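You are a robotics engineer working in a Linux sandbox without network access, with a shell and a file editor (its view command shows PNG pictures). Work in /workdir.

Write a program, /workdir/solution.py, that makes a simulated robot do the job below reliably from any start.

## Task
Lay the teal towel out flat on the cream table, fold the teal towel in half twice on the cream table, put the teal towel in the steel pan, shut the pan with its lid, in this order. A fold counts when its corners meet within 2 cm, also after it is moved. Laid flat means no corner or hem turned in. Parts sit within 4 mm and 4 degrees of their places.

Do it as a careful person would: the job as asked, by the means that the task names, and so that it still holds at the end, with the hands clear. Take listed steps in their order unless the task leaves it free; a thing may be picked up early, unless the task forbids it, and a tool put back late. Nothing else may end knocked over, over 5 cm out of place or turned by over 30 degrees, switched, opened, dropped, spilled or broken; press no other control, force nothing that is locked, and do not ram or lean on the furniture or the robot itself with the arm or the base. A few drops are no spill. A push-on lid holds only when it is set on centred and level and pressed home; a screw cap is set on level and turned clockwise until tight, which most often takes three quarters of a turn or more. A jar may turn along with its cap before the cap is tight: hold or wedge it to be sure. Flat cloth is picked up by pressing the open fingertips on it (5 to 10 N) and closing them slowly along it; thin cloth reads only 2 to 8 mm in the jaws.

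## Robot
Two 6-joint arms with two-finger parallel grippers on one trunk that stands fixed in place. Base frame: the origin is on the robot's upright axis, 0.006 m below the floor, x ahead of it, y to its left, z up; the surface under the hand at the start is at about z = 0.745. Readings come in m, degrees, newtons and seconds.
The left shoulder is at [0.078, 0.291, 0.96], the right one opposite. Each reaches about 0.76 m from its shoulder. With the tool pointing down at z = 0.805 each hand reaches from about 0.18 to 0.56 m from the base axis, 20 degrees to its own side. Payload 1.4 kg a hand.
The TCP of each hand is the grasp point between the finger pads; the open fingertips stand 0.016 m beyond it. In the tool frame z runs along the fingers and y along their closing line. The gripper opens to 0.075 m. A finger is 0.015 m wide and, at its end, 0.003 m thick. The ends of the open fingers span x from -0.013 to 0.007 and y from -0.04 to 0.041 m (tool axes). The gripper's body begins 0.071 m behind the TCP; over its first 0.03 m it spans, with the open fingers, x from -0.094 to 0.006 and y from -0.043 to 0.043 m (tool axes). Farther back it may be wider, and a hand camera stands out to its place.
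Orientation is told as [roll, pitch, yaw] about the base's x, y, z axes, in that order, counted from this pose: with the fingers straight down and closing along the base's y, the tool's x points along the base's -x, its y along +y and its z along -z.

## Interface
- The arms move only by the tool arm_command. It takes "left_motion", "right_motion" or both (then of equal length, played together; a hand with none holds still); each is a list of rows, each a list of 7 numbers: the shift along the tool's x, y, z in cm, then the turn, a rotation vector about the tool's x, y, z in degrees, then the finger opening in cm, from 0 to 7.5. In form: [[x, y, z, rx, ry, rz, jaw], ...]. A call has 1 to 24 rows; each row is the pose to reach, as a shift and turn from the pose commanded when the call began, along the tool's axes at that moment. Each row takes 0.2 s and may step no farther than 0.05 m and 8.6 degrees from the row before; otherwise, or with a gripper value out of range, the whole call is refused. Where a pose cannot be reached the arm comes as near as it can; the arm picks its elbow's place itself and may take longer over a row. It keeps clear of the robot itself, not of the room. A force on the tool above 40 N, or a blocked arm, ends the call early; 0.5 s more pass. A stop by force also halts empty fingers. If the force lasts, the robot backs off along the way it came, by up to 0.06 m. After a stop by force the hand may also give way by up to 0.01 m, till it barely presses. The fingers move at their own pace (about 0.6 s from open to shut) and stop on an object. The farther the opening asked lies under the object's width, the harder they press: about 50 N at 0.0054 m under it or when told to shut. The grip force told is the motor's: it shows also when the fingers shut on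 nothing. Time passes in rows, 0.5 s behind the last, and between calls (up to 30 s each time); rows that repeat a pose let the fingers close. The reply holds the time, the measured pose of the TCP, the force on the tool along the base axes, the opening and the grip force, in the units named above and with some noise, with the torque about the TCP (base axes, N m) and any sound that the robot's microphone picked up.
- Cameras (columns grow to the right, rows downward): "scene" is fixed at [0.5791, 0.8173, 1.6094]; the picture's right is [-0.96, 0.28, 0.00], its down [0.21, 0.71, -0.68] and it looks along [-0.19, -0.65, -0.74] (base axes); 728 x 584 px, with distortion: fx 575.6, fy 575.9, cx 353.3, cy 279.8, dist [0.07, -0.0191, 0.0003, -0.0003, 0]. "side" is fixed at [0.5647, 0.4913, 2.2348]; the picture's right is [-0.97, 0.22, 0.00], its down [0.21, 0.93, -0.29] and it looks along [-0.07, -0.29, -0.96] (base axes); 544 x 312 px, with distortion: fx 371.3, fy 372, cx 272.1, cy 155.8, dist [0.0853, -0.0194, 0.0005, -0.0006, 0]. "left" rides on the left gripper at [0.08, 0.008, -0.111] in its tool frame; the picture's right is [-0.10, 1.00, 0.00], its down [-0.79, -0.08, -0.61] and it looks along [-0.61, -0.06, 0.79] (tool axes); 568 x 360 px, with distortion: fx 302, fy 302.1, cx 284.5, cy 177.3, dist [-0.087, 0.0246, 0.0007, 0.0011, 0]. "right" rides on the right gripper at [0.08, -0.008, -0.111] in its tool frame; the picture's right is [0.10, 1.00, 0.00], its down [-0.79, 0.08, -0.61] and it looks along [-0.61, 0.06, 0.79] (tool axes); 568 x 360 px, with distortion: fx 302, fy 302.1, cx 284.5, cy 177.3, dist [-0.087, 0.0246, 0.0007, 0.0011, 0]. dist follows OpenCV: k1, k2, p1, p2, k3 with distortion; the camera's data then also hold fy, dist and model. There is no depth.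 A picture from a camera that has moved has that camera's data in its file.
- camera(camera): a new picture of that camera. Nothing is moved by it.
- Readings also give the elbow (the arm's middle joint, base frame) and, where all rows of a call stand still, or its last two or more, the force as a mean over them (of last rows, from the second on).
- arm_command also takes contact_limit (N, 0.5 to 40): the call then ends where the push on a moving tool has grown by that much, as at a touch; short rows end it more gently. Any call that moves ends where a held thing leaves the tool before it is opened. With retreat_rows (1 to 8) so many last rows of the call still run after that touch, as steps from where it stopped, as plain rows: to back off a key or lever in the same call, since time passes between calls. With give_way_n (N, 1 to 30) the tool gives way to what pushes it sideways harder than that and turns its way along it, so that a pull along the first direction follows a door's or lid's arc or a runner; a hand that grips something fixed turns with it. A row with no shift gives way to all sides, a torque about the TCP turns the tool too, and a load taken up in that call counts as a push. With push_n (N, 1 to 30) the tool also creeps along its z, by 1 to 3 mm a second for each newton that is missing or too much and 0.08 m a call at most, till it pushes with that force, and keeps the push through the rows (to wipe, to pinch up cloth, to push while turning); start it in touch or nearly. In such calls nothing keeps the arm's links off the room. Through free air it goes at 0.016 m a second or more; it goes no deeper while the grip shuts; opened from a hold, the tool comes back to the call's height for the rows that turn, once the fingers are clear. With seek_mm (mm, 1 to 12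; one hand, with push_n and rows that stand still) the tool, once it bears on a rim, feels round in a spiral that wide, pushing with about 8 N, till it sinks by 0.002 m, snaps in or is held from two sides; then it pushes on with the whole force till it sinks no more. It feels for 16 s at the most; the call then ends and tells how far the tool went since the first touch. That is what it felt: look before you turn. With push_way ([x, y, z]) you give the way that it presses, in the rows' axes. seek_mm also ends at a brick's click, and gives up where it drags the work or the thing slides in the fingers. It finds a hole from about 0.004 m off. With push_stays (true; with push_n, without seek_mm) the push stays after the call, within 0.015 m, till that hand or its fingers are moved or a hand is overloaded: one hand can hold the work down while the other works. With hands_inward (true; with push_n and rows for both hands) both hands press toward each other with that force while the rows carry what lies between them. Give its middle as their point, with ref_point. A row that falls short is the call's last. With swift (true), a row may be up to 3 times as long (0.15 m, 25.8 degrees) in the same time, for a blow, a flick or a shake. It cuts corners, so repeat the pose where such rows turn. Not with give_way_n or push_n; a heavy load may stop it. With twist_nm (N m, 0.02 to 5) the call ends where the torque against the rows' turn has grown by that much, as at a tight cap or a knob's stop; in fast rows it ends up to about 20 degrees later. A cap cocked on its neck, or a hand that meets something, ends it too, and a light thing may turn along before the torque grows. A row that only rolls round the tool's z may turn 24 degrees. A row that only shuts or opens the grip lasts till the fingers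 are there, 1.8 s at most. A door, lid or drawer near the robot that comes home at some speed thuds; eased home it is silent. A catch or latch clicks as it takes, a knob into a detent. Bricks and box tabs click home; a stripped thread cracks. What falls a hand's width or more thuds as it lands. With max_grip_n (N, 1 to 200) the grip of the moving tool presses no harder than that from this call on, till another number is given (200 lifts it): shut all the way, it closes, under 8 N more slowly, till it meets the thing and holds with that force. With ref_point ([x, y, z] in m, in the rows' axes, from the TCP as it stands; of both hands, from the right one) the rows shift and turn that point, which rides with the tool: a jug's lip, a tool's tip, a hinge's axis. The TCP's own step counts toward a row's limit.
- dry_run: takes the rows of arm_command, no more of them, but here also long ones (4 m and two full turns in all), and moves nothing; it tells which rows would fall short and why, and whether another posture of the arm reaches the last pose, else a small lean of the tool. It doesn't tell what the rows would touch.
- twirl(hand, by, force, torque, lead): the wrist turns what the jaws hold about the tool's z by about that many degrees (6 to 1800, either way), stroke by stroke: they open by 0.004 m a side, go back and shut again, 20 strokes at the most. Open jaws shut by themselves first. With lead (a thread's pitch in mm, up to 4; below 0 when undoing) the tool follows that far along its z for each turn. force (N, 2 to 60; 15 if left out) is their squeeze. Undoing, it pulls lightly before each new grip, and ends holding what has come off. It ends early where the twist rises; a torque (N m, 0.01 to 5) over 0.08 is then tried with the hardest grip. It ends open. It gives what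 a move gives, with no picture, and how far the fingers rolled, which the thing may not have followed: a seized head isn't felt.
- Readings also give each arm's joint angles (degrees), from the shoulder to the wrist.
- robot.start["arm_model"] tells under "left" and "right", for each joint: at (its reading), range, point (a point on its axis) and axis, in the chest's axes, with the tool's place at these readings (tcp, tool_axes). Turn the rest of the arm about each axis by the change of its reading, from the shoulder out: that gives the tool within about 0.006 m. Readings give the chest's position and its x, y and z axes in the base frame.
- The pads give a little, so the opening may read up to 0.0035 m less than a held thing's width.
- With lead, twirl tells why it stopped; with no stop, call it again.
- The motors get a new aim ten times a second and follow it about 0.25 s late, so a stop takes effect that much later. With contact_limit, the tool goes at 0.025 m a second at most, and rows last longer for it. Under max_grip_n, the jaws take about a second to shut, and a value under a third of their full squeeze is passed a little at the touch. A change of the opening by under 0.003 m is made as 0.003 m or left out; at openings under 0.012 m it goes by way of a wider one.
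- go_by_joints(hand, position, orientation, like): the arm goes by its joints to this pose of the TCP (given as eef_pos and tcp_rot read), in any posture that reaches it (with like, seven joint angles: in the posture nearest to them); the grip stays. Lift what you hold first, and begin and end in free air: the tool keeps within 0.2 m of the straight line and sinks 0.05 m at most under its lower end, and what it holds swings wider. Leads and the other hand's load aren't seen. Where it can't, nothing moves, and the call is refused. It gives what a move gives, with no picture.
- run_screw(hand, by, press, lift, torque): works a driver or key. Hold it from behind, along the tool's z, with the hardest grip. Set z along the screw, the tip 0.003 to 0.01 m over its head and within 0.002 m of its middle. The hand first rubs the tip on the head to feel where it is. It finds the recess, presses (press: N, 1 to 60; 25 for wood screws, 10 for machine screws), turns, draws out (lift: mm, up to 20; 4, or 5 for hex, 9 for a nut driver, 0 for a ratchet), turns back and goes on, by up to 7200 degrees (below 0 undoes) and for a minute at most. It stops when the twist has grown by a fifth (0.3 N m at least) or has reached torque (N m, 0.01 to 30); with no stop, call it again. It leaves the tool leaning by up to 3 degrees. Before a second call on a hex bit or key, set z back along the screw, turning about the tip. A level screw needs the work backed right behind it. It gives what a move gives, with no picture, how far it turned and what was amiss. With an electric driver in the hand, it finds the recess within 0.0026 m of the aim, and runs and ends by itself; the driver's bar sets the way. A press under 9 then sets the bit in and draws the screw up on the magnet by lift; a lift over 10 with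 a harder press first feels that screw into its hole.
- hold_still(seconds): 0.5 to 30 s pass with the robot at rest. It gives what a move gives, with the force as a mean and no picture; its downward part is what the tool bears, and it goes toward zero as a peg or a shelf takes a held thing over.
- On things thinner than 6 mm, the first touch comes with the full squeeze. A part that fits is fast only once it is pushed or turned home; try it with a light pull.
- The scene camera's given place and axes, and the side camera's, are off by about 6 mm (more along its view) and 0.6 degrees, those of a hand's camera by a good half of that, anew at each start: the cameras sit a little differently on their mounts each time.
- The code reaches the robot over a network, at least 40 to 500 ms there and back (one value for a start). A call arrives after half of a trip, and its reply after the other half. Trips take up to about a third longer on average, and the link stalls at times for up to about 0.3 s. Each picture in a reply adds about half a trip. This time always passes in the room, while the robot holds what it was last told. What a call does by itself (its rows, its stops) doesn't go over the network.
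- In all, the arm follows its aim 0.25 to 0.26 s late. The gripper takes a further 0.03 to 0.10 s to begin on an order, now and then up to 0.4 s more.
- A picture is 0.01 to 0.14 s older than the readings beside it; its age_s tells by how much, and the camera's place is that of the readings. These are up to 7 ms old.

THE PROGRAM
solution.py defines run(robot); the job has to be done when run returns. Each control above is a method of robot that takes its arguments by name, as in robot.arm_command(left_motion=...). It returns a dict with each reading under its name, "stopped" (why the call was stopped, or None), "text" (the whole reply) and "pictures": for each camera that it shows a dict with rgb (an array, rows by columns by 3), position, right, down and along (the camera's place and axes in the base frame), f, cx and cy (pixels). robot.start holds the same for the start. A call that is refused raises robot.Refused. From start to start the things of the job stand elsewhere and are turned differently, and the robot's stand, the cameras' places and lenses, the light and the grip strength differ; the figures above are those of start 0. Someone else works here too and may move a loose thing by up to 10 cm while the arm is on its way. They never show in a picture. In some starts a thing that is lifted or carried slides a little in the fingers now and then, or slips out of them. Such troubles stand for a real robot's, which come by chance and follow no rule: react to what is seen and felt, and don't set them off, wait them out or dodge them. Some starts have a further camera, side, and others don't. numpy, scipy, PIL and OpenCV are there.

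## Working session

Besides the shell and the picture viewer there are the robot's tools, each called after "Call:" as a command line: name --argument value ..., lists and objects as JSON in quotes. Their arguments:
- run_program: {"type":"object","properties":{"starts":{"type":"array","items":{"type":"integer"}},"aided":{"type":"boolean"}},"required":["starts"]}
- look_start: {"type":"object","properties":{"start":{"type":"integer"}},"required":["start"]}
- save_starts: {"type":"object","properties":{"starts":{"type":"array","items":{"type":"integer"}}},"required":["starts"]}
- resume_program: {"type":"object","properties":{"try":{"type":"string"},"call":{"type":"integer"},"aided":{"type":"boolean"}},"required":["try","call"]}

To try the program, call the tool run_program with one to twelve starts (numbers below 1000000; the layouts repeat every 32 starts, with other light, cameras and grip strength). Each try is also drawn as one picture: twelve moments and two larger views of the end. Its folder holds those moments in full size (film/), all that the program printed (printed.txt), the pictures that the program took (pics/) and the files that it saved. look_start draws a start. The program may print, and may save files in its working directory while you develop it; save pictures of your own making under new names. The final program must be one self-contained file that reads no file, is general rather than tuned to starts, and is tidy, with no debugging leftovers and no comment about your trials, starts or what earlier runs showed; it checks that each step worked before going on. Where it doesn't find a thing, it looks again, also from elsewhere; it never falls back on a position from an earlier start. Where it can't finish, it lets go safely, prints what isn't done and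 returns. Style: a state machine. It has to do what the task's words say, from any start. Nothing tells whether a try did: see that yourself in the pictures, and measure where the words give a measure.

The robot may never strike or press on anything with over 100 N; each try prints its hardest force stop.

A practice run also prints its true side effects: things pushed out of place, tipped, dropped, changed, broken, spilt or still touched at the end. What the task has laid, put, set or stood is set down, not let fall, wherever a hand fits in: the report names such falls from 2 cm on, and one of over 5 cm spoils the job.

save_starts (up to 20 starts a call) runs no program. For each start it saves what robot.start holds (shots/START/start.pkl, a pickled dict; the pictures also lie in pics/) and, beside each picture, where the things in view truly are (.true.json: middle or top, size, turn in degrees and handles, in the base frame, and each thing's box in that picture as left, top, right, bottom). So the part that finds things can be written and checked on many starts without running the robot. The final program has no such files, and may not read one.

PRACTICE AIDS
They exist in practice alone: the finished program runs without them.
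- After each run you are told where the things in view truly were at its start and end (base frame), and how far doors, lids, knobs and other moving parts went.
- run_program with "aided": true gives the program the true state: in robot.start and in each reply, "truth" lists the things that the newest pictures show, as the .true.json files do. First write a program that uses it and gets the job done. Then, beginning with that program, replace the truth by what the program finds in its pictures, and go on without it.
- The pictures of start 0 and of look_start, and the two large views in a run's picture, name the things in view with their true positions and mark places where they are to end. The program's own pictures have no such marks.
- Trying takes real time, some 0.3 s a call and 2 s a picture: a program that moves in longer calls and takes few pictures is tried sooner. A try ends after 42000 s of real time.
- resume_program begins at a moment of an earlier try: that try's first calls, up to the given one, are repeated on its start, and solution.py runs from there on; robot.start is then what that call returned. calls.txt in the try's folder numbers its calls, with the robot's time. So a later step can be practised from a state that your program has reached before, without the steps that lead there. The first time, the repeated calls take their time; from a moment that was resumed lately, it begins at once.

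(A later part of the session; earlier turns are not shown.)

```bash
cd /workdir && cat src/72_bundle.py && cat src/70_cloth.py
```

```text
# ---------------------------------------------------------------- handling the twice folded towel

@dataclass
class CornerGrip:
    """The fingers squeeze the open corner from both sides, which lines its layers up and keeps them together.

    The x axis of the towel's place points to the hems; the corner is at the left end (1) or at the right one (-1).
    """
    hand: str
    end: int
    facing: int  # 1 if the hand faces the way in which the corner points, else -1
    jaw: float
    lean: float  # degrees

    def angle(self, place):
        return place.yaw + self.end * np.pi / 4

    def corner(self, place):
        return place.to_base(np.r_[TOWEL_HALF / 2 * [1, self.end], 0])

    def axes(self, angle, more_lean=0.0):
        return tool_axes(angle + np.pi * (self.facing < 0), self.facing * (self.lean + more_lean) * DEG)

    def pose(self, place, deeper=0.0):
        """The open fingertips stand beside the towel; on its edges they would miss the lowest layer."""
        depth = self.jaw / 2 - 0.019 + deeper
        return tip_pose(self.corner(place) - at_height(depth * heading(self.angle(place)), 0), self.axes(self.angle(place)))

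    def dragged(self, place, distance, aside):
        """Where the towel ends if the corner is drawn at that angle from its diagonal; it swings in behind."""
        way = bearing(self.corner(place) - place.p) + aside
        turned = level_pose(place.p, place.p[2], place.yaw + aside * (1 - np.exp(-distance / 0.25)))
        return turned.shifted(self.corner(place) - self.corner(turned) + at_height(distance * heading(way), 0))


class Bundle:
    """Carrying the twice folded towel."""

    # The fingertips on their way down to a place: across, along, height, and their twist in degrees.
    # The towel trails in over the rim, and the last pull goes across; else a corner would stay tucked under.
    LANDING = np.array([(0.015, -0.125, 0.31, 10), (0.015, -0.125, 0.18, 10), (-0.005, -0.055, 0.15, 10), (-0.036, 0.025, 0.116, 15),
                        (-0.01, 0.052, 0.09, 18), (0.034, 0.08, 0.058, 11), (0.064, 0.101, 0.015, 0)])
    LIFTING = np.array([(0.06, 0.088, 0.06), (0.03, 0.055, 0.155), (0, 0.02, 0.29)])
    SQUEEZE = 15  # newtons; a harder grip leaves the corner crumpled
    FULL, RELEASE_JAW = 0.005, 0.05

    def __init__(self, body, scene, hands):
        self.body, self.scene, self.hands = body, scene, hands

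    def grips(self, hand, end, place, jaw=JAW_OPEN):
        """The most upright grip that can be made facing either way."""
        for facing in (1, -1):
            options = (CornerGrip(hand, end, facing, jaw, lean) for lean in sorted(range(-20, 31, 5), key=abs))
            yield from itertools.islice((grip for grip in options if self.hands.fits(hand, grip.pose(place), jaw)), 1)

    def poses(self, grip, place, rows, lean=0):
        return [self.body.reaching_pose(grip.hand, place.to_base([x, grip.end * y, z]),
                                        grip.axes(grip.angle(place) + grip.end * twist * DEG, lean))
                for x, y, z, twist in rows]

    def landing(self, grip, goal):
        """How far the hand has to depart from the best way of laying the towel down there, and its poses."""
        for lean in sorted(range(-50, 51, 5), key=abs):
            with suppress(StepFailed):
                last = self.poses(grip, goal, self.LANDING[-1:], lean)[0]
                if self.scene.gap_to_things(last.shifted(-0.012 * UP), self.RELEASE_JAW) > 0.004:
                    departure = length(turn_vector(grip.pose(goal).axes.T @ last.axes)) / DEG
                    return departure + abs(grip.lean), self.poses(grip, goal, [self.LANDING[0], *refined(self.LANDING)], lean)
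        return np.inf, None

    def stower(self):
        return self.scene.nearer_hand(self.scene.places["pan"].p)

    def plan(self, grips):
        """The best of these grips, the place in the pan, and the poses that lay the towel there; None if none will do."""
        pan = self.scene.places["pan"]
        goals = [level_pose(pan.p, pan.p[2], pan.yaw + half_turn) for half_turn in (0, np.pi)]
        options = [(*self.landing(grip, goal), grip, goal) for grip, goal in itertools.product(grips, goals)]
        cost, poses, grip, goal = min(options, key=lambda option: option[0], default=(np.inf,) * 4)
        return (grip, goal, poses) if cost < 75 else None

    def plan_drag(self, end, place):
        """The grip with which the other hand draws the towel into the stower's reach, and the place where it ends."""
        scene = self.scene
        pulls = sorted(itertools.product(np.arange(0.05, 0.36, 0.02), np.arange(-60, 61, 15) * DEG),
                       key=lambda pull: pull[0] + 0.05 * abs(pull[1]))
        for pull, grip in itertools.product(pulls, list(self.grips(OTHER[self.stower()], end, place))):
            goal = grip.dragged(place, *pull)
            rim = border(goal.p, goal.yaw, TOWEL_HALF / 2)
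            room = min(-outside(scene.table, TABLE_HALF, rim).max(), *(outside(thing, OUTER_HALF, rim).min() for thing in scene.places.values()))
            if room > 0.025 and self.hands.fits(grip.hand, grip.pose(goal), JAW_OPEN) and all(
                    self.plan(self.grips(self.stower(), end, near)) for near in (goal, grip.dragged(place, pull[0] - 0.03, pull[1]))):
                return grip, goal
        raise StepFailed("the folded towel lies out of reach")

    def take(self, grip, place):
        """Get hold of all four layers; gives the towel's place as seen from close by."""
        hands, out, expected = self.hands, heading(grip.angle(place)), grip.corner(place)[:2]
        self.body.travel({OTHER[grip.hand]: rest_posture(OTHER[grip.hand], 30 * DEG)})
        outline = hands.hover(grip.hand, grip.pose(place), 2.5 * CLOTH, walls=False)
        tip = outline.corner(out, expected)
        corner = tip + leftward(out) * np.mean((outline.around(tip, 0.03) - tip) @ leftward(out))
        place = place.shifted(at_height(corner - expected, 0))
        hands.press(grip.hand, [(grip.pose(place), jaw) for jaw in np.linspace(grip.jaw, 0, 13)], 4, self.SQUEEZE)
        dbg_end("took", grip, place)
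        return place

    def tidy(self, end, place):
        """Squeeze the corner and let it go again; False if no hand gets at it."""
        options = [grip for hand in HANDS for jaw in (JAW_OPEN, 0.062) for grip in self.grips(hand, end, place, jaw)]
        if options:
            grip = min(options, key=lambda grip: abs(grip.lean) - 500 * grip.jaw + length(place.p - SHOULDER[grip.hand]))
            dbg("tidy", grip)
            self.take(grip, place)
            self.let_go(grip.hand)
            dbg_end("off", grip, place)
        return bool(options)

    def let_go(self, hand):
        self.hands.put_down({hand: np.zeros(2)}, 0.012, self.RELEASE_JAW)

    def drag(self, grip, place, goal):
        """Draw the towel along under the fingertips, which moves all its layers alike."""
        start, end = (grip.pose(spot, 0.035).shifted(UP * 0.002) for spot in (place, goal))
        self.body.travel({OTHER[grip.hand]: rest_posture(OTHER[grip.hand], 30 * DEG)})
        self.body.go_to(grip.hand, start.shifted(UP * 0.06), 0.025)
        self.hands.guide({grip.hand: [start.towards(end, share) for share in (0, *np.linspace(0, 1, 8), 1)] + [end.shifted(UP * 0.09)]}, 0.25)
        dbg_end("off", grip, goal)

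    def lift(self, grip, place, over):
        """Raise the towel from its place, and swing it to that pose."""
        hand = grip.hand
        self.hands.carry({hand: place.to_base(self.LIFTING * [1, grip.end, 1])}, 0.4)
        postures = np.linspace(self.body.aimed_posture(hand), posture_for(hand, over), 10)[1:]
        self.hands.guide({hand: [forward(hand, posture)[0] for posture in postures]}, 0.4)

    def lay(self, hand, poses):
        self.hands.guide({hand: poses}, 0.4)
        dbg("laid", self.body.opening(hand), mm((true_corners() - self.body.tip(hand)) @ -self.body.pose(hand).axes))
        self.let_go(hand)


# ---------------------------------------------------------------- handling cloth

def finger_pose(point, axes, out, jaw):
    """The pose that has the tip of the finger on the side out at the point."""
    return tip_pose(point, axes).shifted(-axes[:, 1] * np.sign(axes[:2, 1] @ out) * (jaw / 2 + 0.003))


@dataclass
class EndGrip:
    """A grip across an end (1 the left one, -1 the right one) of the doubled towel, near its open corner."""
    hand: str
    end: int
    lean: float

    TILT, FROM_CORNER = 28, 0.048
    # How far beyond the edge the outer finger is, and the opening. It is narrow, so that no hump gets between the fingers.
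    BITE = np.vstack([np.linspace((0.012, 0.038), (-0.008, 0.034), 4), np.linspace((-0.01, 0.027), (-0.02, 0.0), 5)])

    def axes(self, out_angle, tilt):
        """For an end that points that way; tilt (degrees) points the fingers into the towel."""
        return tool_axes(out_angle - self.end * np.pi / 2, self.lean, -self.end * tilt * DEG)

    def closing(self, edge, out, z):
        """The poses and openings through which the outer finger sweeps the table."""
        return [(finger_pose(at_height(edge + out * beyond, z), self.axes(bearing(out), self.TILT), out, jaw), jaw)
                for beyond, jaw in self.BITE]


class Hands:
    """Pinching, carrying and letting go of cloth."""

    PINCH_JAW, HOVER, SQUEEZE = 0.045, 0.09, 40
    FIRM, THICK = 0.0022, 0.0068  # openings: of a sure pinch, of a wad

    def __init__(self, body, scene):
        self.body, self.scene = body, scene
        self.corner_yaw = dict.fromkeys(HANDS, np.pi)  # each hand's yaw, from the way in which its corner points

    def fits(self, hand, pose, jaw):
        return (all(self.body.reaches(hand, pose.shifted(UP * rise)) for rise in (-0.015, 0.04))
                and self.scene.gap_to_things(pose, jaw) > 0.006)

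    def grip_pose(self, hand, spot, yaw, freedom=90):
        """A pose with both fingertips on the spot, as near to that yaw, or else to its opposite, as can be."""
        point = at_height(spot, self.scene.floor(spot))
        options = itertools.product((0, 180), range(-freedom, freedom + 1, 15), range(-32, 41, 4))
        for flip, swerve, lean in sorted(options, key=lambda o: 0.1 * o[0] + abs(o[1]) + 2.5 * abs(o[2])):
            pose = tip_pose(point, tool_axes(yaw + (flip + swerve) * DEG, lean * DEG))
            if self.fits(hand, pose, self.PINCH_JAW) and all(
                    self.body.has_room(hand, pose.shifted(-back * pose.axes[:, 2])) for back in (0, self.HOVER)):
                return pose
        raise StepFailed("a part of the towel is out of reach")

    def gets_at(self, hand, spot):
        point, yaw = at_height(spot, self.scene.floor(spot)), bearing(spot - SHOULDER[hand][:2])
        return any(self.fits(hand, tip_pose(point, tool_axes(yaw, lean * DEG)), self.PINCH_JAW) for lean in range(-32, 41, 8))

    def hover(self, hand, grip, height=CLOTH, walls=True):
        """Bring the open hand over a grip, and see the towel from there, with or without what shows on the pan's walls."""
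        spot = grip.to_base(TIP)
        self.body.go_to(hand, grip.shifted(-self.HOVER * grip.axes[:, 2]), JAW_OPEN)
        picture = self.body.look(hand)
        return Outline([picture if walls else self.scene.without_walls(picture)], spot[2] + height - CLOTH / 2, spot, 0.3)

    def press(self, hand, steps, force=8, squeeze=SQUEEZE):
        """Press the open fingertips on the table, shut them through these steps of (pose, opening), and rise a little."""
        body, (grip, jaw) = self.body, steps[0]
        push = {"push_way": (-grip.axes[2]).tolist(), "max_grip_n": squeeze}
        body.go_to(hand, grip.shifted(UP * 0.04), jaw)
        body.sink(hand, grip, jaw, (0.025, 0.016, 0.008, 0.0))
        body.play({hand: [(None, jaw)] * 4}, push_n=force, **push)
        offset = body.aimed_pose(hand).p - grip.p
        rows = [(pose.shifted(offset), opening) for pose, opening in steps[1:]]
        for _ in range(3):
            if body.play({hand: rows}, push_n=force + 6, **push):  # more, so that they don't ride up
                break
            rows = [(None, body.opening(hand) / 2), (None, 0.0), (None, 0.0)]
        self.ease_off(hand, steps[-1][0].p[2] + 0.025)

    def pinch(self, hand, grip):
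        self.press(hand, [(grip, jaw) for jaw in np.linspace(self.PINCH_JAW, 0, 9)])
        return self.body.opening(hand) > self.FIRM

    def ease_off(self, hand, z, jaw=0.0):
        """Rise from a press, which has moved the aim down by an unknown way."""
        body = self.body
        goal = Pose(at_height(body.pose(hand).p, z), body.aimed_pose(hand).axes)
        body.aim[hand] = Pose(at_height(body.aim[hand].p, body.read_pose(hand).p[2] - 0.015), body.aim[hand].axes)
        for _ in range(3):
            body.move({hand: [(goal, jaw)]}, 0.4)
            if body.pose(hand).p[2] > z - 0.008:
                break

    def carrying_pose(self, hand, point, yaw, tip_over):
        """As near to that yaw as the wrist turns, and higher than the point if a thing is in the way."""
        radial = bearing(point - SHOULDER[hand])
        axes = turn(tip_over) @ tool_axes(radial + np.clip(wrap(yaw - radial), -100 * DEG, 100 * DEG))
        for rise in np.arange(0, 0.1, 0.01):
            pose = self.body.reaching_pose(hand, point + UP * rise, axes)
            if self.scene.gap_to_things(pose, 0.05) > 0.008:
                break
        return pose

    def carry(self, ways, speed=0.7, yaws=None, tipping=None):
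        """Take the fingertips through points, turning each hand to its yaw by the end.

        The hands are upright, unless tipping gives a rotation vector for each point.
        """
        body, paths = self.body, {}
        for hand, way in ways.items():
            points = refined(np.vstack([body.aimed_pose(hand).to_base(TIP), way]))
            tips = np.zeros_like(points) if tipping is None else refined(np.vstack([np.zeros(3), tipping]))
            radial = bearing(points[[0, -1]] - SHOULDER[hand])
            ends = np.array([body.yaw(hand), body.yaw(hand) if yaws is None else yaws[hand]])
            turning = np.linspace(*(radial + wrap(ends - radial)), len(points) + 1)[1:]
            paths[hand] = [self.carrying_pose(hand, *step) for step in zip(points, turning, tips)]
        self.guide(paths, speed)

    def end_poses(self, grip, steps):
        """The poses for steps of (place, height, way in which the gripped end points, tilt in degrees)."""
        rows = refined(np.array([np.r_[xy, self.scene.table_z + height, angle, tilt] for xy, height, angle, tilt in steps]))
        return [self.body.reaching_pose(grip.hand, row[:3], grip.axes(*row[3:])) for row in rows]

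    def carry_end(self, grip, steps, speed):
        self.guide({grip.hand: self.end_poses(grip, steps)}, speed)

    def guide(self, paths, speed):
        """Go through poses without losing what is held. Where an arm falls short of one, go on to the next."""
        body = self.body
        held = [hand for hand in HANDS if body.holds(hand)]
        while all(paths.values()):
            done = body.move({hand: [(pose, None) for pose in path] for hand, path in paths.items()}, speed)
            if not all(map(body.holds, held)):
                raise StepFailed("something slipped out of the fingers")
            if done:
                return
            if body.readings["stopped"]:
                raise StepFailed("an arm was held up")
            passed = max(np.argmin([length(pose.p - body.pose(hand).p) for pose in path]) for hand, path in paths.items())
            paths = {hand: path[passed + 1:] for hand, path in paths.items()}

    def tighten(self, most):
        """Part the hands until the towel between them holds them back; gives the span that keeps it just taut."""
        body = self.body
        while True:
            aimed = body.aimed_pose("left").to_base(TIP) - body.aimed_pose("right").to_base(TIP)
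            span = length(body.tip("left") - body.tip("right"))
            if length(aimed) > min(most, span + 0.02):
                return span + 0.008
            parted = body.play({hand: [(body.aimed_pose(hand).shifted(SIDE[hand] * 0.007 * unit(aimed)), None)] for hand in HANDS})
            if not parted or not all(map(body.holds, HANDS)):
                raise StepFailed("the towel slipped")

    def let_go(self, aways, jaw=0.05):
        """Open these hands and take each away by its shift."""
        body = self.body
        body.move({hand: [(None, jaw / 2), (None, jaw), (body.aimed_pose(hand).shifted(away / 3), jaw)]
                   for hand, away in aways.items()}, 0.4)
        self.carry({hand: [body.tip(hand) + away * 2 / 3] for hand, away in aways.items()})

    def put_down(self, strokes, first_jaw=0.0, last_jaw=PINCH_JAW):
        """Lower the fingertips onto the cloth, open them there while each hand makes its stroke, and rise."""
        body, paths = self.body, {}
        for hand, stroke in strokes.items():
            pose = body.aimed_pose(hand)
            sunk = self.scene.floor(body.tip(hand)) - 0.003 - pose.to_base(TIP)[2]
            paths[hand] = [(pose, None)]
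            for share in np.linspace(0, 1, 7):
                step, jaw = pose.shifted(at_height(share * stroke, sunk)), np.interp(share, (0, 0.7), (first_jaw, last_jaw))
                paths[hand].append((step if self.scene.gap_to_things(step, jaw) > 0.003 else paths[hand][-1][0], jaw))
        body.play(paths, 0.4)
        body.move({hand: [(path[-1][0].shifted(UP * rise), None) for rise in (0.02, 0.1)] for hand, path in paths.items()}, 0.6)

    def pinch_spot(self, hand, spot):
        grip = self.grip_pose(hand, spot, bearing(spot - SHOULDER[hand][:2]))
        self.hover(hand, grip)
        if not self.pinch(hand, grip):
            raise StepFailed("the fingers didn't get hold of the towel")

    def pinch_tip(self, hand, tip, out):
        """Pinch a corner that sticks out, looking again from just above it; gives the corner as last seen."""
        for inset, twist in ((0.04, 0), (0.047, 0), (0.04, 45), (0.045, 90)):
            for _ in range(3):
                seen = tip
                tip, out = self.hover(hand, self.grip_pose(hand, tip - out * inset, bearing(-out))).tip(out, tip)
                if length(tip - seen) < 0.02:
                    break
            if self.pinch(hand, self.grip_pose(hand, tip - out * inset, bearing(-out) + twist * DEG)):
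                self.corner_yaw[hand] = self.body.yaw(hand) - bearing(out)
                return tip, out
        raise StepFailed("the fingers didn't get hold of a corner")

    def pinch_lone_tip(self, hand, tip, out):
        """As pinch_tip; if other layers come with the corner, draw it out from under them and pinch it anew."""
        tip, out = self.pinch_tip(hand, tip, out)
        if self.body.opening(hand) > self.THICK:
            self.put_down({hand: 0.03 * out}, 0.03)
            tip, out = self.hover(hand, self.grip_pose(hand, tip - 0.02 * out, bearing(-out))).tip(out, tip)
            self.smooth({hand: tip - 0.014 * out}, {hand: 0.05 * out})
            self.pinch_tip(hand, tip + 0.03 * out, out)

    def pinch_middle(self, hand, near, far):
        """Pinch the hem halfway between two corners."""
        along = unit(far - near)
        out = SIDE[hand] * leftward(along)
        for inset in (0.017, 0.022):
            outline = self.hover(hand, self.grip_pose(hand, (near + far) / 2 - inset * out, bearing(-out), 0))
            near, far = outline.corner(out - along, near), outline.corner(out + along, far)
            spot = outline.edge(out, (near + far) / 2 + 0.0025 * along) - inset * out
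            if self.pinch(hand, self.grip_pose(hand, spot, bearing(-out), 0)):
                return
        raise StepFailed("the fingers didn't get hold of a hem")

    def smooth(self, spots, strokes):
        """Set the fingertips on these spots of the towel and draw them along."""
        for hand, spot in spots.items():
            grip = self.grip_pose(hand, spot, bearing(spot - SHOULDER[hand][:2]))
            self.body.go_to(hand, grip.shifted(UP * 0.04), 0.01)
        self.put_down(strokes, 0.01, 0.01)

    def can_take(self, grip, edge, out):
        return all(self.fits(grip.hand, pose, jaw + 0.01) for pose, jaw in grip.closing(edge, out, self.scene.table_z)[::8])

    def can_lay(self, grip, place, height, angle, tilt):
        return self.fits(grip.hand, tip_pose(at_height(place, self.scene.table_z + height), grip.axes(angle, tilt)), 0.04)

    def take_end(self, grip, corner, out):
        """Close the fingers across an end, one under both layers and one on top; gives the corner and the edge as seen."""
        body, hand, inward = self.body, grip.hand, grip.end * leftward(out)
        spot = at_height(corner + inward * grip.FROM_CORNER, self.scene.table_z)
        outline = self.hover(hand, tip_pose(spot, grip.axes(bearing(out), 0)), 1.4 * CLOTH)
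        corner = outline.corner(out - inward, corner)
        edge = outline.edge(out, corner + inward * grip.FROM_CORNER)
        self.press(hand, grip.closing(edge, out, spot[2]), 6)
        dbg("took 2", body.opening(hand))
        if not 0.0032 < body.opening(hand) < self.THICK:
            self.drop_end(hand, out)
            raise StepFailed("the fingers didn't get hold of both layers")
        return corner, edge

    def drop_end(self, hand, out):
        self.let_go({hand: at_height(0.045 * out, 0.06)})

    def release(self, hand, way, steps, jaw):
        """Open the fingers, and take them through steps of (distance that way, rise)."""
        pose = self.body.aimed_pose(hand)
        self.body.move({hand: [(pose.shifted(at_height(ahead * way, rise)), jaw) for ahead, rise in steps]}, 0.25)
        self.carry({hand: [self.body.tip(hand) + UP * 0.05]})
```

```bash
cd /workdir && sed -n 300,332p src/80_job.py && cat src/50_body.py
```

```text
        def contrast(hand):
            way = unit(ends[OTHER[hand]] - SIDE[hand] * 0.03 * along - tips[hand])
            return sum(hem_contrast(p, site.p[2] + 1.5 * CLOTH, tips[hand] + 0.14 * way, tips[hand] + 0.24 * way) for p in pictures)

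        hand = max(HANDS, key=contrast)
        dbg("contrast", np.array([contrast(h) for h in HANDS], float))
        self.hands.let_go({hand: site.axes @ [0, SIDE[hand] * 0.03, 0.1]})
        self.hands.pinch_tip(hand, tips[hand], outs[hand])
        self.hems = [-1]
        return State.LAY_OUT

    def take_hem(self):
        self.pinch_hem(self.shape.open_hem(self.hems))
        return State.LAY_OUT

    def lay_out(self):
        """Let the towel hang from a long side, draw it out over the table, and smooth the held corners."""
        hands, hem = self.hands, self.hems[-1]
        hands.carry(self.both((0, 0.2, 0.31), (0.03 - 0.14 * hem, 0.34, 0.33)), 0.6, self.pointing(90 - 45 * hem))
        span = hands.tighten(0.47)
        dbg("span", span)
        if not 0.33 < span < 0.43:
            raise StepFailed("the hands don't hold a long side")
        steps = ((-0.21, 0.3), (-0.2, 0.26), (-0.12, 0.23), (-0.02, 0.185), (0.075, 0.1), (0.15, 0.02))
        hands.carry(self.both(*[(0.035 + x * hem, height, span) for x, height in steps]), 0.5)
        hands.put_down({hand: (self.site.axes @ [hem * 0.03, SIDE[hand] * 0.025, 0])[:2] for hand in HANDS})
        self.smoothed = False
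        return State.INSPECT

    def smooth(self):
        """Draw the corners of one long side outward, which takes the last ridges out."""
        shape = self.shape


# ---------------------------------------------------------------- moving the arms

class StepFailed(Exception):
    """A step didn't work; the state machine looks again and retries."""


# The joints after the swing, for an arm that is drawn in and looks ahead.
WATCHING = np.array([-35, 115, 62, 0, 0]) * DEG


def tool_axes(yaw, lean=0.0, tilt=0.0):
    """Fingers down and closing across the heading yaw; lean points them ahead, tilt to the left."""
    return turn(UP * yaw) @ turn([tilt, 0.0, 0.0]) @ turn([0.0, -lean, 0.0]) @ TOOL_DOWN


def rest_posture(hand, swing):
    """The arm drawn in, its hand high, swung outward by that angle."""
    return np.array([SIDE[hand] * swing, -8 * DEG, 102 * DEG, 80 * DEG, 0.0, 0.0])


def tip_pose(point, axes):
    """The pose that has the middle of the fingertips at the point."""
    return Pose(np.asarray(point, float) - axes @ TIP, axes)


def arms_gap(postures):
    return ball_gap(*(arm_balls(hand, postures[hand]) for hand in HANDS))


class Body:
    """The robot's controls, in true poses: the calibration is applied both ways."""

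    ROW_SHIFT, ROW_TURN, ROWS_A_CALL = 0.047, 8.2 * DEG, 24
    LAG_SHIFT, LAG_TURN = 0.004, 0.6 * DEG
    EMPTY = 0.0012

    def __init__(self, robot):
        self.robot = robot
        self.readings = robot.start
        self.aim = {hand: self.read_pose(hand) for hand in HANDS}
        self.jaw = {hand: min(self.opening(hand), JAW_OPEN) for hand in HANDS}
        self.rest_joints = {hand: list(robot.start[hand + "_joint angles"]) for hand in HANDS}
        self.lenses = {name: Picture(name, robot.start["pictures"][name]) for name in HANDS + ("scene",)}
        self.calibration = Calibration({hand: self.aim[hand].inverse() @ self.lenses[hand].told for hand in HANDS})

    def read_pose(self, hand):
        spin = Rotation.from_euler("xyz", self.readings[hand + "_tcp_rot"], degrees=True).as_matrix()
        return Pose(np.array(self.readings[hand + "_eef_pos"], float), spin @ TOOL_DOWN)

    def opening(self, hand):
        return float(self.readings[hand + "_opening"])

    def holds(self, hand):
        return self.jaw[hand] < self.EMPTY < self.opening(hand)

    def pose(self, hand):
        return self.calibration.true_pose(hand, posture_for(hand, self.read_pose(hand)))

    def tip(self, hand):
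        return self.pose(hand).to_base(TIP)

    def yaw(self, hand):
        """The yaw that the hand would have if it were stood upright."""
        axes = self.aimed_pose(hand).axes
        lean = np.cross(axes[:, 2], -UP)
        return bearing(-turn(unit(lean) * np.arccos(np.clip(-axes[2, 2], -1, 1))) @ axes[:, 0])

    def posture(self, hand):
        return posture_for(hand, self.pose(hand))

    def aimed_pose(self, hand):
        return self.calibration.true_pose(hand, posture_for(hand, self.aim[hand]))

    def aimed_posture(self, hand):
        return posture_for(hand, self.aimed_pose(hand))

    def reaches(self, hand, pose, margin=3 * DEG):
        """Within the joints' ranges and clear of the robot's trunk and of the arm's own links."""
        posture = self.calibration.read_posture(hand, pose)
        if slack(posture) < margin:
            return False
        balls = arm_balls(hand, posture + self.calibration.joint_errors[hand])
        own, upper = balls[:len(HAND_BALLS)], balls[len(HAND_BALLS):len(HAND_BALLS) + 6]
        return min(box_gap(own[:, :3], own[:, 3], DECK), box_gap(balls[:, :3], balls[:, 3], MAST),
                   ball_gap(own, upper)) > 0.012

    def has_room(self, hand, pose):
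        """Clear of the other arm, unless that one is free to make way."""
        other = OTHER[hand]
        return not self.holds(other) or arms_gap({hand: posture_for(hand, pose), other: self.aimed_posture(other)}) > 0.02

    def reaching_pose(self, hand, point, axes):
        """The fingertips at the point, the hand tipped away from its shoulder no more than it needs to get there."""
        hinge = unit(np.cross(point - SHOULDER[hand], UP))
        for angle in sorted(np.arange(-39, 106, 3) * DEG, key=abs):
            pose = tip_pose(point, turn(angle * hinge) @ axes)
            if self.reaches(hand, pose):
                return pose
        raise StepFailed("a place is out of reach")

    def as_read(self, hand, pose):
        """What to ask of the robot for a true pose."""
        posture = self.calibration.read_posture(hand, pose)
        if slack(np.r_[posture[:5], 0.0]) < 0:
            with suppress(StepFailed):
                posture = self.calibration.read_posture(hand, self.reaching_pose(hand, pose.to_base(TIP), pose.axes))
        return forward(hand, np.clip(posture, POSTURE_LOW, POSTURE_HIGH))[0]

    def look(self, name):
        picture = Picture(name, self.robot.camera(camera=name)["pictures"][name])
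        if name in HANDS:
            picture.posture = posture_for(name, picture.told @ self.calibration.mounts[name].inverse())
        picture.camera = self.calibration.camera(picture)
        for hand in HANDS:
            if hand != name:
                picture.hide_balls(arm_balls(hand, self.posture(hand)))
            picture.hide_fingers(self.pose(hand), self.opening(hand))
        for box in (DECK, MAST):
            picture.hide_hull(box_corners(box, 12))
        return picture

    def move(self, paths, speed=1.0, **options):
        """As play, for paths that end in free air, where the readings show what the aim truly is."""
        done = self.play(paths, speed, **options)
        for hand in paths:
            read, aim = self.read_pose(hand), self.aim[hand]
            shift, twist = aim.p - read.p, turn_vector(read.axes.T @ aim.axes)
            self.aim[hand] = Pose(read.p + unit(shift) * min(length(shift), self.LAG_SHIFT),
                                  read.axes @ turn(unit(twist) * min(length(twist), self.LAG_TURN)))
        return done

    def play(self, paths, speed=1.0, **options):
        """Go through lists of (pose, jaw) for each hand; None keeps either. False if stopped on the way."""
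        rows = {hand: [(self.aim[hand], self.jaw[hand])] for hand in paths}
        for leg in zip(*paths.values()):
            ends, count = {}, 1
            for hand, (pose, jaw) in zip(paths, leg):
                start, start_jaw = rows[hand][-1]
                end = start if pose is None else self.as_read(hand, pose)
                ends[hand] = (start, end, start_jaw, start_jaw if jaw is None else jaw)
                count = max(count, int(np.ceil(length(end.p - start.p) / (self.ROW_SHIFT * speed))),
                            int(np.ceil(length(turn_vector(start.axes.T @ end.axes)) / (self.ROW_TURN * speed ** 0.5))))
            for hand, (start, end, start_jaw, end_jaw) in ends.items():
                rows[hand] += [(start.towards(end, share), start_jaw + share * (end_jaw - start_jaw))
                               for share in np.arange(1, count + 1) / count]
        total = len(next(iter(rows.values())))
        return all(self.send({hand: rows[hand][first:first + self.ROWS_A_CALL] for hand in rows}, options)
                   for first in range(1, total, self.ROWS_A_CALL))

    def send(self, rows, options):
        motions = {}
        for hand in rows:
            back = self.aim[hand].inverse()
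            motions[hand + "_motion"] = [
                np.r_[100 * (back @ pose).p, turn_vector((back @ pose).axes) / DEG, np.clip(100 * jaw, 0, 7.5)].tolist()
                for pose, jaw in rows[hand]]
        try:
            self.readings = self.robot.arm_command(**motions, **options)
        except self.robot.Refused as refusal:
            raise StepFailed(f"a move was refused: {refusal}") from refusal
        stopped = self.readings["stopped"] or "out of reach" in self.readings["text"]
        for hand in rows:
            if stopped:
                self.take_up_aim(hand, [(self.aim[hand], self.jaw[hand])] + rows[hand])
            else:
                self.aim[hand], self.jaw[hand] = rows[hand][-1]
        return not stopped

    def take_up_aim(self, hand, rows):
        """After a stop the aim lies on the rows' line, as far along as the tool got."""
        read = self.read_pose(hand)
        passed = [(a.towards(b, share), jaw) for (a, _), (b, jaw) in zip(rows, rows[1:]) for share in np.linspace(0, 1, 21)]
        pose, self.jaw[hand] = min(
            passed, key=lambda row: length(row[0].p - read.p) + 0.05 * np.linalg.norm(row[0].axes - read.axes))
        self.aim[hand] = read if "measured" in self.readings["text"] or length(pose.p - read.p) > 0.008 else pose

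    def sink(self, hand, pose, jaw, heights=(0.03, 0.018, 0.008, 0.0), **options):
        """Come down to a pose step by step, each step making up for what the last one missed sideways."""
        offset = np.zeros(3)
        for index, height in enumerate(heights):
            if not self.play({hand: [(pose.shifted(offset + UP * height), jaw)]}, 0.25 if index else 0.7, **options):
                raise StepFailed("a hand was held up on its way down")
            offset = np.clip(offset + 0.8 * at_height(pose.p - self.pose(hand).p, 0.0), -0.012, 0.012)

    def wait(self, seconds):
        self.readings = self.robot.hold_still(seconds=seconds)

    def route(self, goals):
        """Postures on the way to these, joint by joint; None if the robot would be in its own way."""
        now = {hand: self.aimed_posture(hand) for hand in HANDS}
        count = max(1, int(np.ceil(max(np.abs(goals[hand] - now[hand]).max() for hand in goals) / (14 * DEG))))
        steps = [{hand: now[hand] + share * (goals[hand] - now[hand]) for hand in goals}
                 for share in np.arange(1, count + 1) / count]
        return steps if all(arms_gap({**now, **step}) > min(0.01, arms_gap(now) - 0.002) for step in steps) else None

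    def travel(self, goals, jaw=None, speed=1.0):
        """Go through free air to a posture for each hand, and make sure of getting there."""
        steps = self.route(goals)
        if steps is None:
            for hand in itertools.filterfalse(self.holds, HANDS):
                self.follow(self.route({hand: rest_posture(hand, 10 * DEG)}) or [], None, speed)
            steps = self.route(goals)
        if steps is None or not self.follow(steps, jaw, speed):
            raise StepFailed("an arm was held up on its way")
        for _ in range(3):
            astray = [hand for hand in goals if length(self.pose(hand).p - forward(hand, goals[hand])[0].p) > 0.012]
            if not astray:
                return
            self.follow([{hand: goals[hand] for hand in astray}], jaw, speed)
        raise StepFailed("a hand didn't reach its place")

    def go_to(self, hand, pose, jaw=None):
        self.travel({hand: posture_for(hand, self.reaching_pose(hand, pose.to_base(TIP), pose.axes))}, jaw)

    def draw_in(self, hand):
        """Bring an empty hand to rest, if need be by the robot's own way."""
        posture = rest_posture(hand, 15 * DEG)
        try:
            self.travel({hand: posture}, JAW_OPEN)
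        except StepFailed:
            pose = forward(hand, posture)[0]
            with suppress(self.robot.Refused):
                self.readings = self.robot.go_by_joints(
                    hand=hand, position=pose.p.tolist(), like=self.rest_joints[hand],
                    orientation=Rotation.from_matrix(pose.axes @ TOOL_DOWN).as_euler("xyz", degrees=True).tolist())
                self.aim[hand] = self.read_pose(hand)

    def follow(self, steps, jaw, speed):
        paths = {}
        for hand in steps[0] if steps else ():
            floor = min(self.aimed_pose(hand).p[2], forward(hand, steps[-1][hand])[0].p[2])
            poses = [forward(hand, step[hand])[0] for step in steps]
            paths[hand] = [(pose.shifted(UP * max(0.0, floor - pose.p[2])), jaw) for pose in poses]
        return not paths or self.move(paths, speed)
```

```bash
cd /workdir && cat src/37_stack.py && cat src/35_outline.py
```

```text
# ---------------------------------------------------------------- measuring a fold

def spread(points):
    """The largest distance between any two points."""
    return length(points[:, None] - points).max()


class Stack:
    """Layers that end in a corner, which points between the ways out and side, as one picture shows them."""

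    CELL, MARGIN, CLEAR_STEP = 0.001, 0.025, 0.06

    def __init__(self, picture, z, near, out, side, radius=0.05):
        inward = np.arange(-self.MARGIN, 0.075, self.CELL)
        self.out, self.side = out, side
        self.corner = Outline([picture], z, near, radius + 0.07).corner(out + side, near, radius)
        self.grid = self.corner - inward[:, None, None] * side - inward[None, :, None] * out
        pixels = picture.project(at_height(self.grid, z))
        self.cloth, self.grey = sample(picture.towel, pixels) > 0.5, sample(picture.grey, pixels)
        self.cells = self.grid[ndimage.binary_erosion(self.cloth)]
        self.slant = (picture.camera.p[:2] - self.corner) / (picture.camera.p[2] - z)
        if len(self.cells) < 1000:
            raise StepFailed("the towel isn't where it was expected")

    def sticking_out(self, *shares):
        """The outermost corners, seen along ways between side (share 0) and out (share 1)."""
        return self.cells[[np.argmax(self.cells @ (share * self.out + (1 - share) * self.side)) for share in shares]]

    def notch(self):
        """How far to the side other layers stand out beyond the one that shows farthest out."""
        return np.ptp(self.sticking_out(0.15, 0.8) @ self.side)

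    def top_corner(self, reach):
        """Where the top layer's two edges meet, no farther in than that; each shows as a step up from its own shadow."""
        score = (self.last_edges(self.cloth, self.grey) + 0.02) * (self.last_edges(self.cloth.T, self.grey.T).T + 0.02)
        score /= 1 + (length(self.grid - self.corner) / 0.03) ** 2
        count = round((self.MARGIN + reach) / self.CELL)
        return self.grid[np.unravel_index(score[:count, :count].argmax(), (count, count))]

    def corners(self, reach, rise):
        """The outermost corners, and that of the top layer, which lies higher than they by the rise."""
        return np.vstack([self.top_corner(reach) + rise * self.slant, self.sticking_out(0.25, 0.5, 0.75)])

    def last_edges(self, cloth, grey):
        """For each cell, how clearly an edge runs down its column from there, with no other edge farther in."""
        step = np.roll(grey, -2, axis=1) - np.roll(grey, 1, axis=1)
        step -= np.maximum(ndimage.median_filter(step, (3, 13)), 0)
        step = np.where(np.roll(cloth, 3, axis=1), step / self.CLEAR_STEP, 1.0)
        step = np.clip(np.where(cloth, step, 0), -1.5, 1.5)
        lines = np.max([np.mean([np.roll(step, (-down, -round(slant * down)), axis=(0, 1)) for down in range(2, 24)], axis=0)
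                        for slant in np.arange(-0.3, 0.31, 0.075)], axis=0)
        lines = np.interp(lines, (0.2, 0.7, 1.5), (0, 0.8, 1))
        lines[:, 72:] = 0
        return lines * (1 - np.max([np.roll(lines, -shift, axis=1) for shift in range(7, 28)], axis=0))


# ---------------------------------------------------------------- finding the towel

CLOTH = 0.005


class Outline:
    """Where the towel covers a level plane, as some pictures show it."""

    CELL = 0.002

    def __init__(self, pictures, z, centre, reach, whole=False, beside=None):
        """With whole, only the largest patch counts. With beside, the pan's place, what its walls mirror is left out."""
        self.grid = plan_grid(centre, 0, reach, self.CELL)
        teal = np.zeros(self.grid.shape[:2], bool)
        bare = surely_bare = teal if beside is None else outside(beside, OUTER_HALF, self.grid) < 0
        for picture in pictures:
            pixels = picture.project(at_height(self.grid, z))
            covered = sample(picture.towel, pixels) > 0.5
            free = ~covered & (sample(cv2.dilate(picture.hidden, disc(4)), pixels, 1.0) == 0)
            teal, bare = teal | covered, bare | free
            surely_bare = surely_bare | free & (sample(picture.tealness, pixels) < 0.2)
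        teal &= ~surely_bare
        bare &= ~teal
        labels, _ = ndimage.label(cv2.dilate(teal.astype(np.uint8), disc(3)))
        sizes = np.bincount(labels[teal], minlength=labels.max() + 1)
        self.mask = teal & (sizes[labels] >= max(60, sizes.max() * whole))
        self.cells = self.grid[self.mask]
        self.rim = self.grid[self.mask & ndimage.binary_dilation(bare & ~ndimage.binary_fill_holes(self.mask))]
        self.cut_off = self.grid[self.mask & ndimage.binary_dilation(~teal & ~bare, iterations=2)]
        self.area = len(self.cells) * self.CELL ** 2
        if len(self.rim) < 10:
            raise StepFailed("the towel wasn't seen")

    def around(self, point, radius):
        return self.cells[length(self.cells - point[:2]) < radius]

    def corner(self, out, near=None, radius=0.06):
        """The point that sticks out farthest that way."""
        cells = self.cells if near is None else self.around(near, radius)
        if len(cells) < 40:
            raise StepFailed("the towel isn't where it was expected")
        reach = cells @ unit(out)
        return cells[reach > reach.max() - 0.003].mean(axis=0) + 0.002 * unit(out)

    def tip(self, out, near=None, radius=0.07):
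        """A corner, and the way in which it points."""
        for _ in range(2):
            near, radius = self.corner(out, near, radius), 0.045
            out = unit(near - self.around(near, radius).mean(axis=0))
        return near, out

    def angle_at(self, corner, radius=0.04):
        return 2 * len(self.around(corner, radius)) * (self.CELL / radius) ** 2

    def edge(self, out, near):
        """Where the towel ends, going that way through a point."""
        aside, ahead = ((self.cells - near) @ np.column_stack([leftward(out), out])).T
        ahead = ahead[(np.abs(aside) < 0.01) & (np.abs(ahead) < 0.06)]
        if len(ahead) < 20:
            raise StepFailed("the towel isn't where it was expected")
        return near + out * np.sort(ahead)[-5]


class Shape:
    """An outline taken as a rectangle. Its corners go by (1 far or -1 near, 1 left or -1 right)."""

    def __init__(self, outline, yaw):
        self.outline = outline
        centre, size, angle = cv2.minAreaRect((1000 * outline.cells).astype(np.float32))
        self.centre, self.size = np.array(centre) / 1000, np.sort(size) / 1000
        self.yaw = yaw + wrap((angle + 90 * (size[0] > size[1])) * DEG - yaw, np.pi)
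        self.across, self.along = heading(self.yaw), leftward(heading(self.yaw))
        self.corners = {(i, j): outline.corner(i * self.across + j * self.along)
                        for i, j in ((1, 1), (-1, 1), (-1, -1), (1, -1))}
        self.angles = {key: outline.angle_at(corner) for key, corner in self.corners.items()}
        ring = np.array(list(self.corners.values()))
        following = np.roll(ring, -1, axis=0)
        self.widths, self.lengths = length(following - ring).reshape(2, 2).T
        self.raggedness = np.percentile(segment_distance(outline.rim[:, None], ring, following).min(axis=1), 99)

    def is_neat(self, folds):
        """Whether this is the towel lying flat, after so many folds. Only the far corners are then its own."""
        widths, lengths, area, bluntness, raggedness = (
            ((0.278, 0.32), (0.425, 0.475), 0.124, 122 * DEG, 0.018),
            ((0.105, 0.175), (0.42, 0.49), 0.06, 132 * DEG, 0.03),
            ((0.115, 0.18), (0.19, 0.25), 0.028, 145 * DEG, 0.025))[folds]
        own = [angle for (side, _), angle in self.angles.items() if side == 1 or not folds]
        return (widths[0] < min(self.widths) and self.size[0] < widths[1] and self.outline.area > area
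                and lengths[0] < min(self.lengths) and self.size[1] < lengths[1]
                and max(own) < bluntness and self.raggedness < raggedness)

    def open_hem(self, tried):
        """The long side (1 far, -1 near) that lies best spread out, with both its corners free; None if neither.

        A side counts as worse for each time that it has been tried.
        """
        blunt = (58 if self.outline.area > 0.12 else 36) * DEG

        def flaw(side):
            span = length(self.corners[side, 1] - self.corners[side, -1])
            return max(abs(span - 0.44) / 0.05, *(abs(self.angles[side, j] - 92 * DEG) / blunt for j in (1, -1)))

        sides = [side for side in (-1, 1) if flaw(side) < 1 and tried.count(side) < 2 and self.outline.area > 0.085]
        return min(sides, key=lambda side: flaw(side) + 0.6 * tried.count(side), default=None)


def hem_contrast(picture, z, start, end):
    """How clearly a hem that lies on other cloth shows, roughly along this line."""
    cloth = np.where(cv2.erode(picture.towel, disc(2)) > 0, picture.grey, np.float32(np.nan))
    share, across = np.linspace(0, 1, 50)[:, None, None], leftward(unit(end - start))
    best = 0.0
    for slant in np.arange(-0.03, 0.031, 0.002):
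        aside = np.arange(-0.04, 0.04, 0.001)[:, None] + slant * (share - 0.5)
        strip = sample(cloth, picture.project(at_height(start + share * (end - start) + aside * across, z)), np.nan)
        dips = np.nan_to_num(np.clip(strip[:, :-6] + strip[:, 6:] - 2 * strip[:, 3:-3], -0.25, 0.25))
        best = max(best, dips.mean(axis=0).max())
    return best
```

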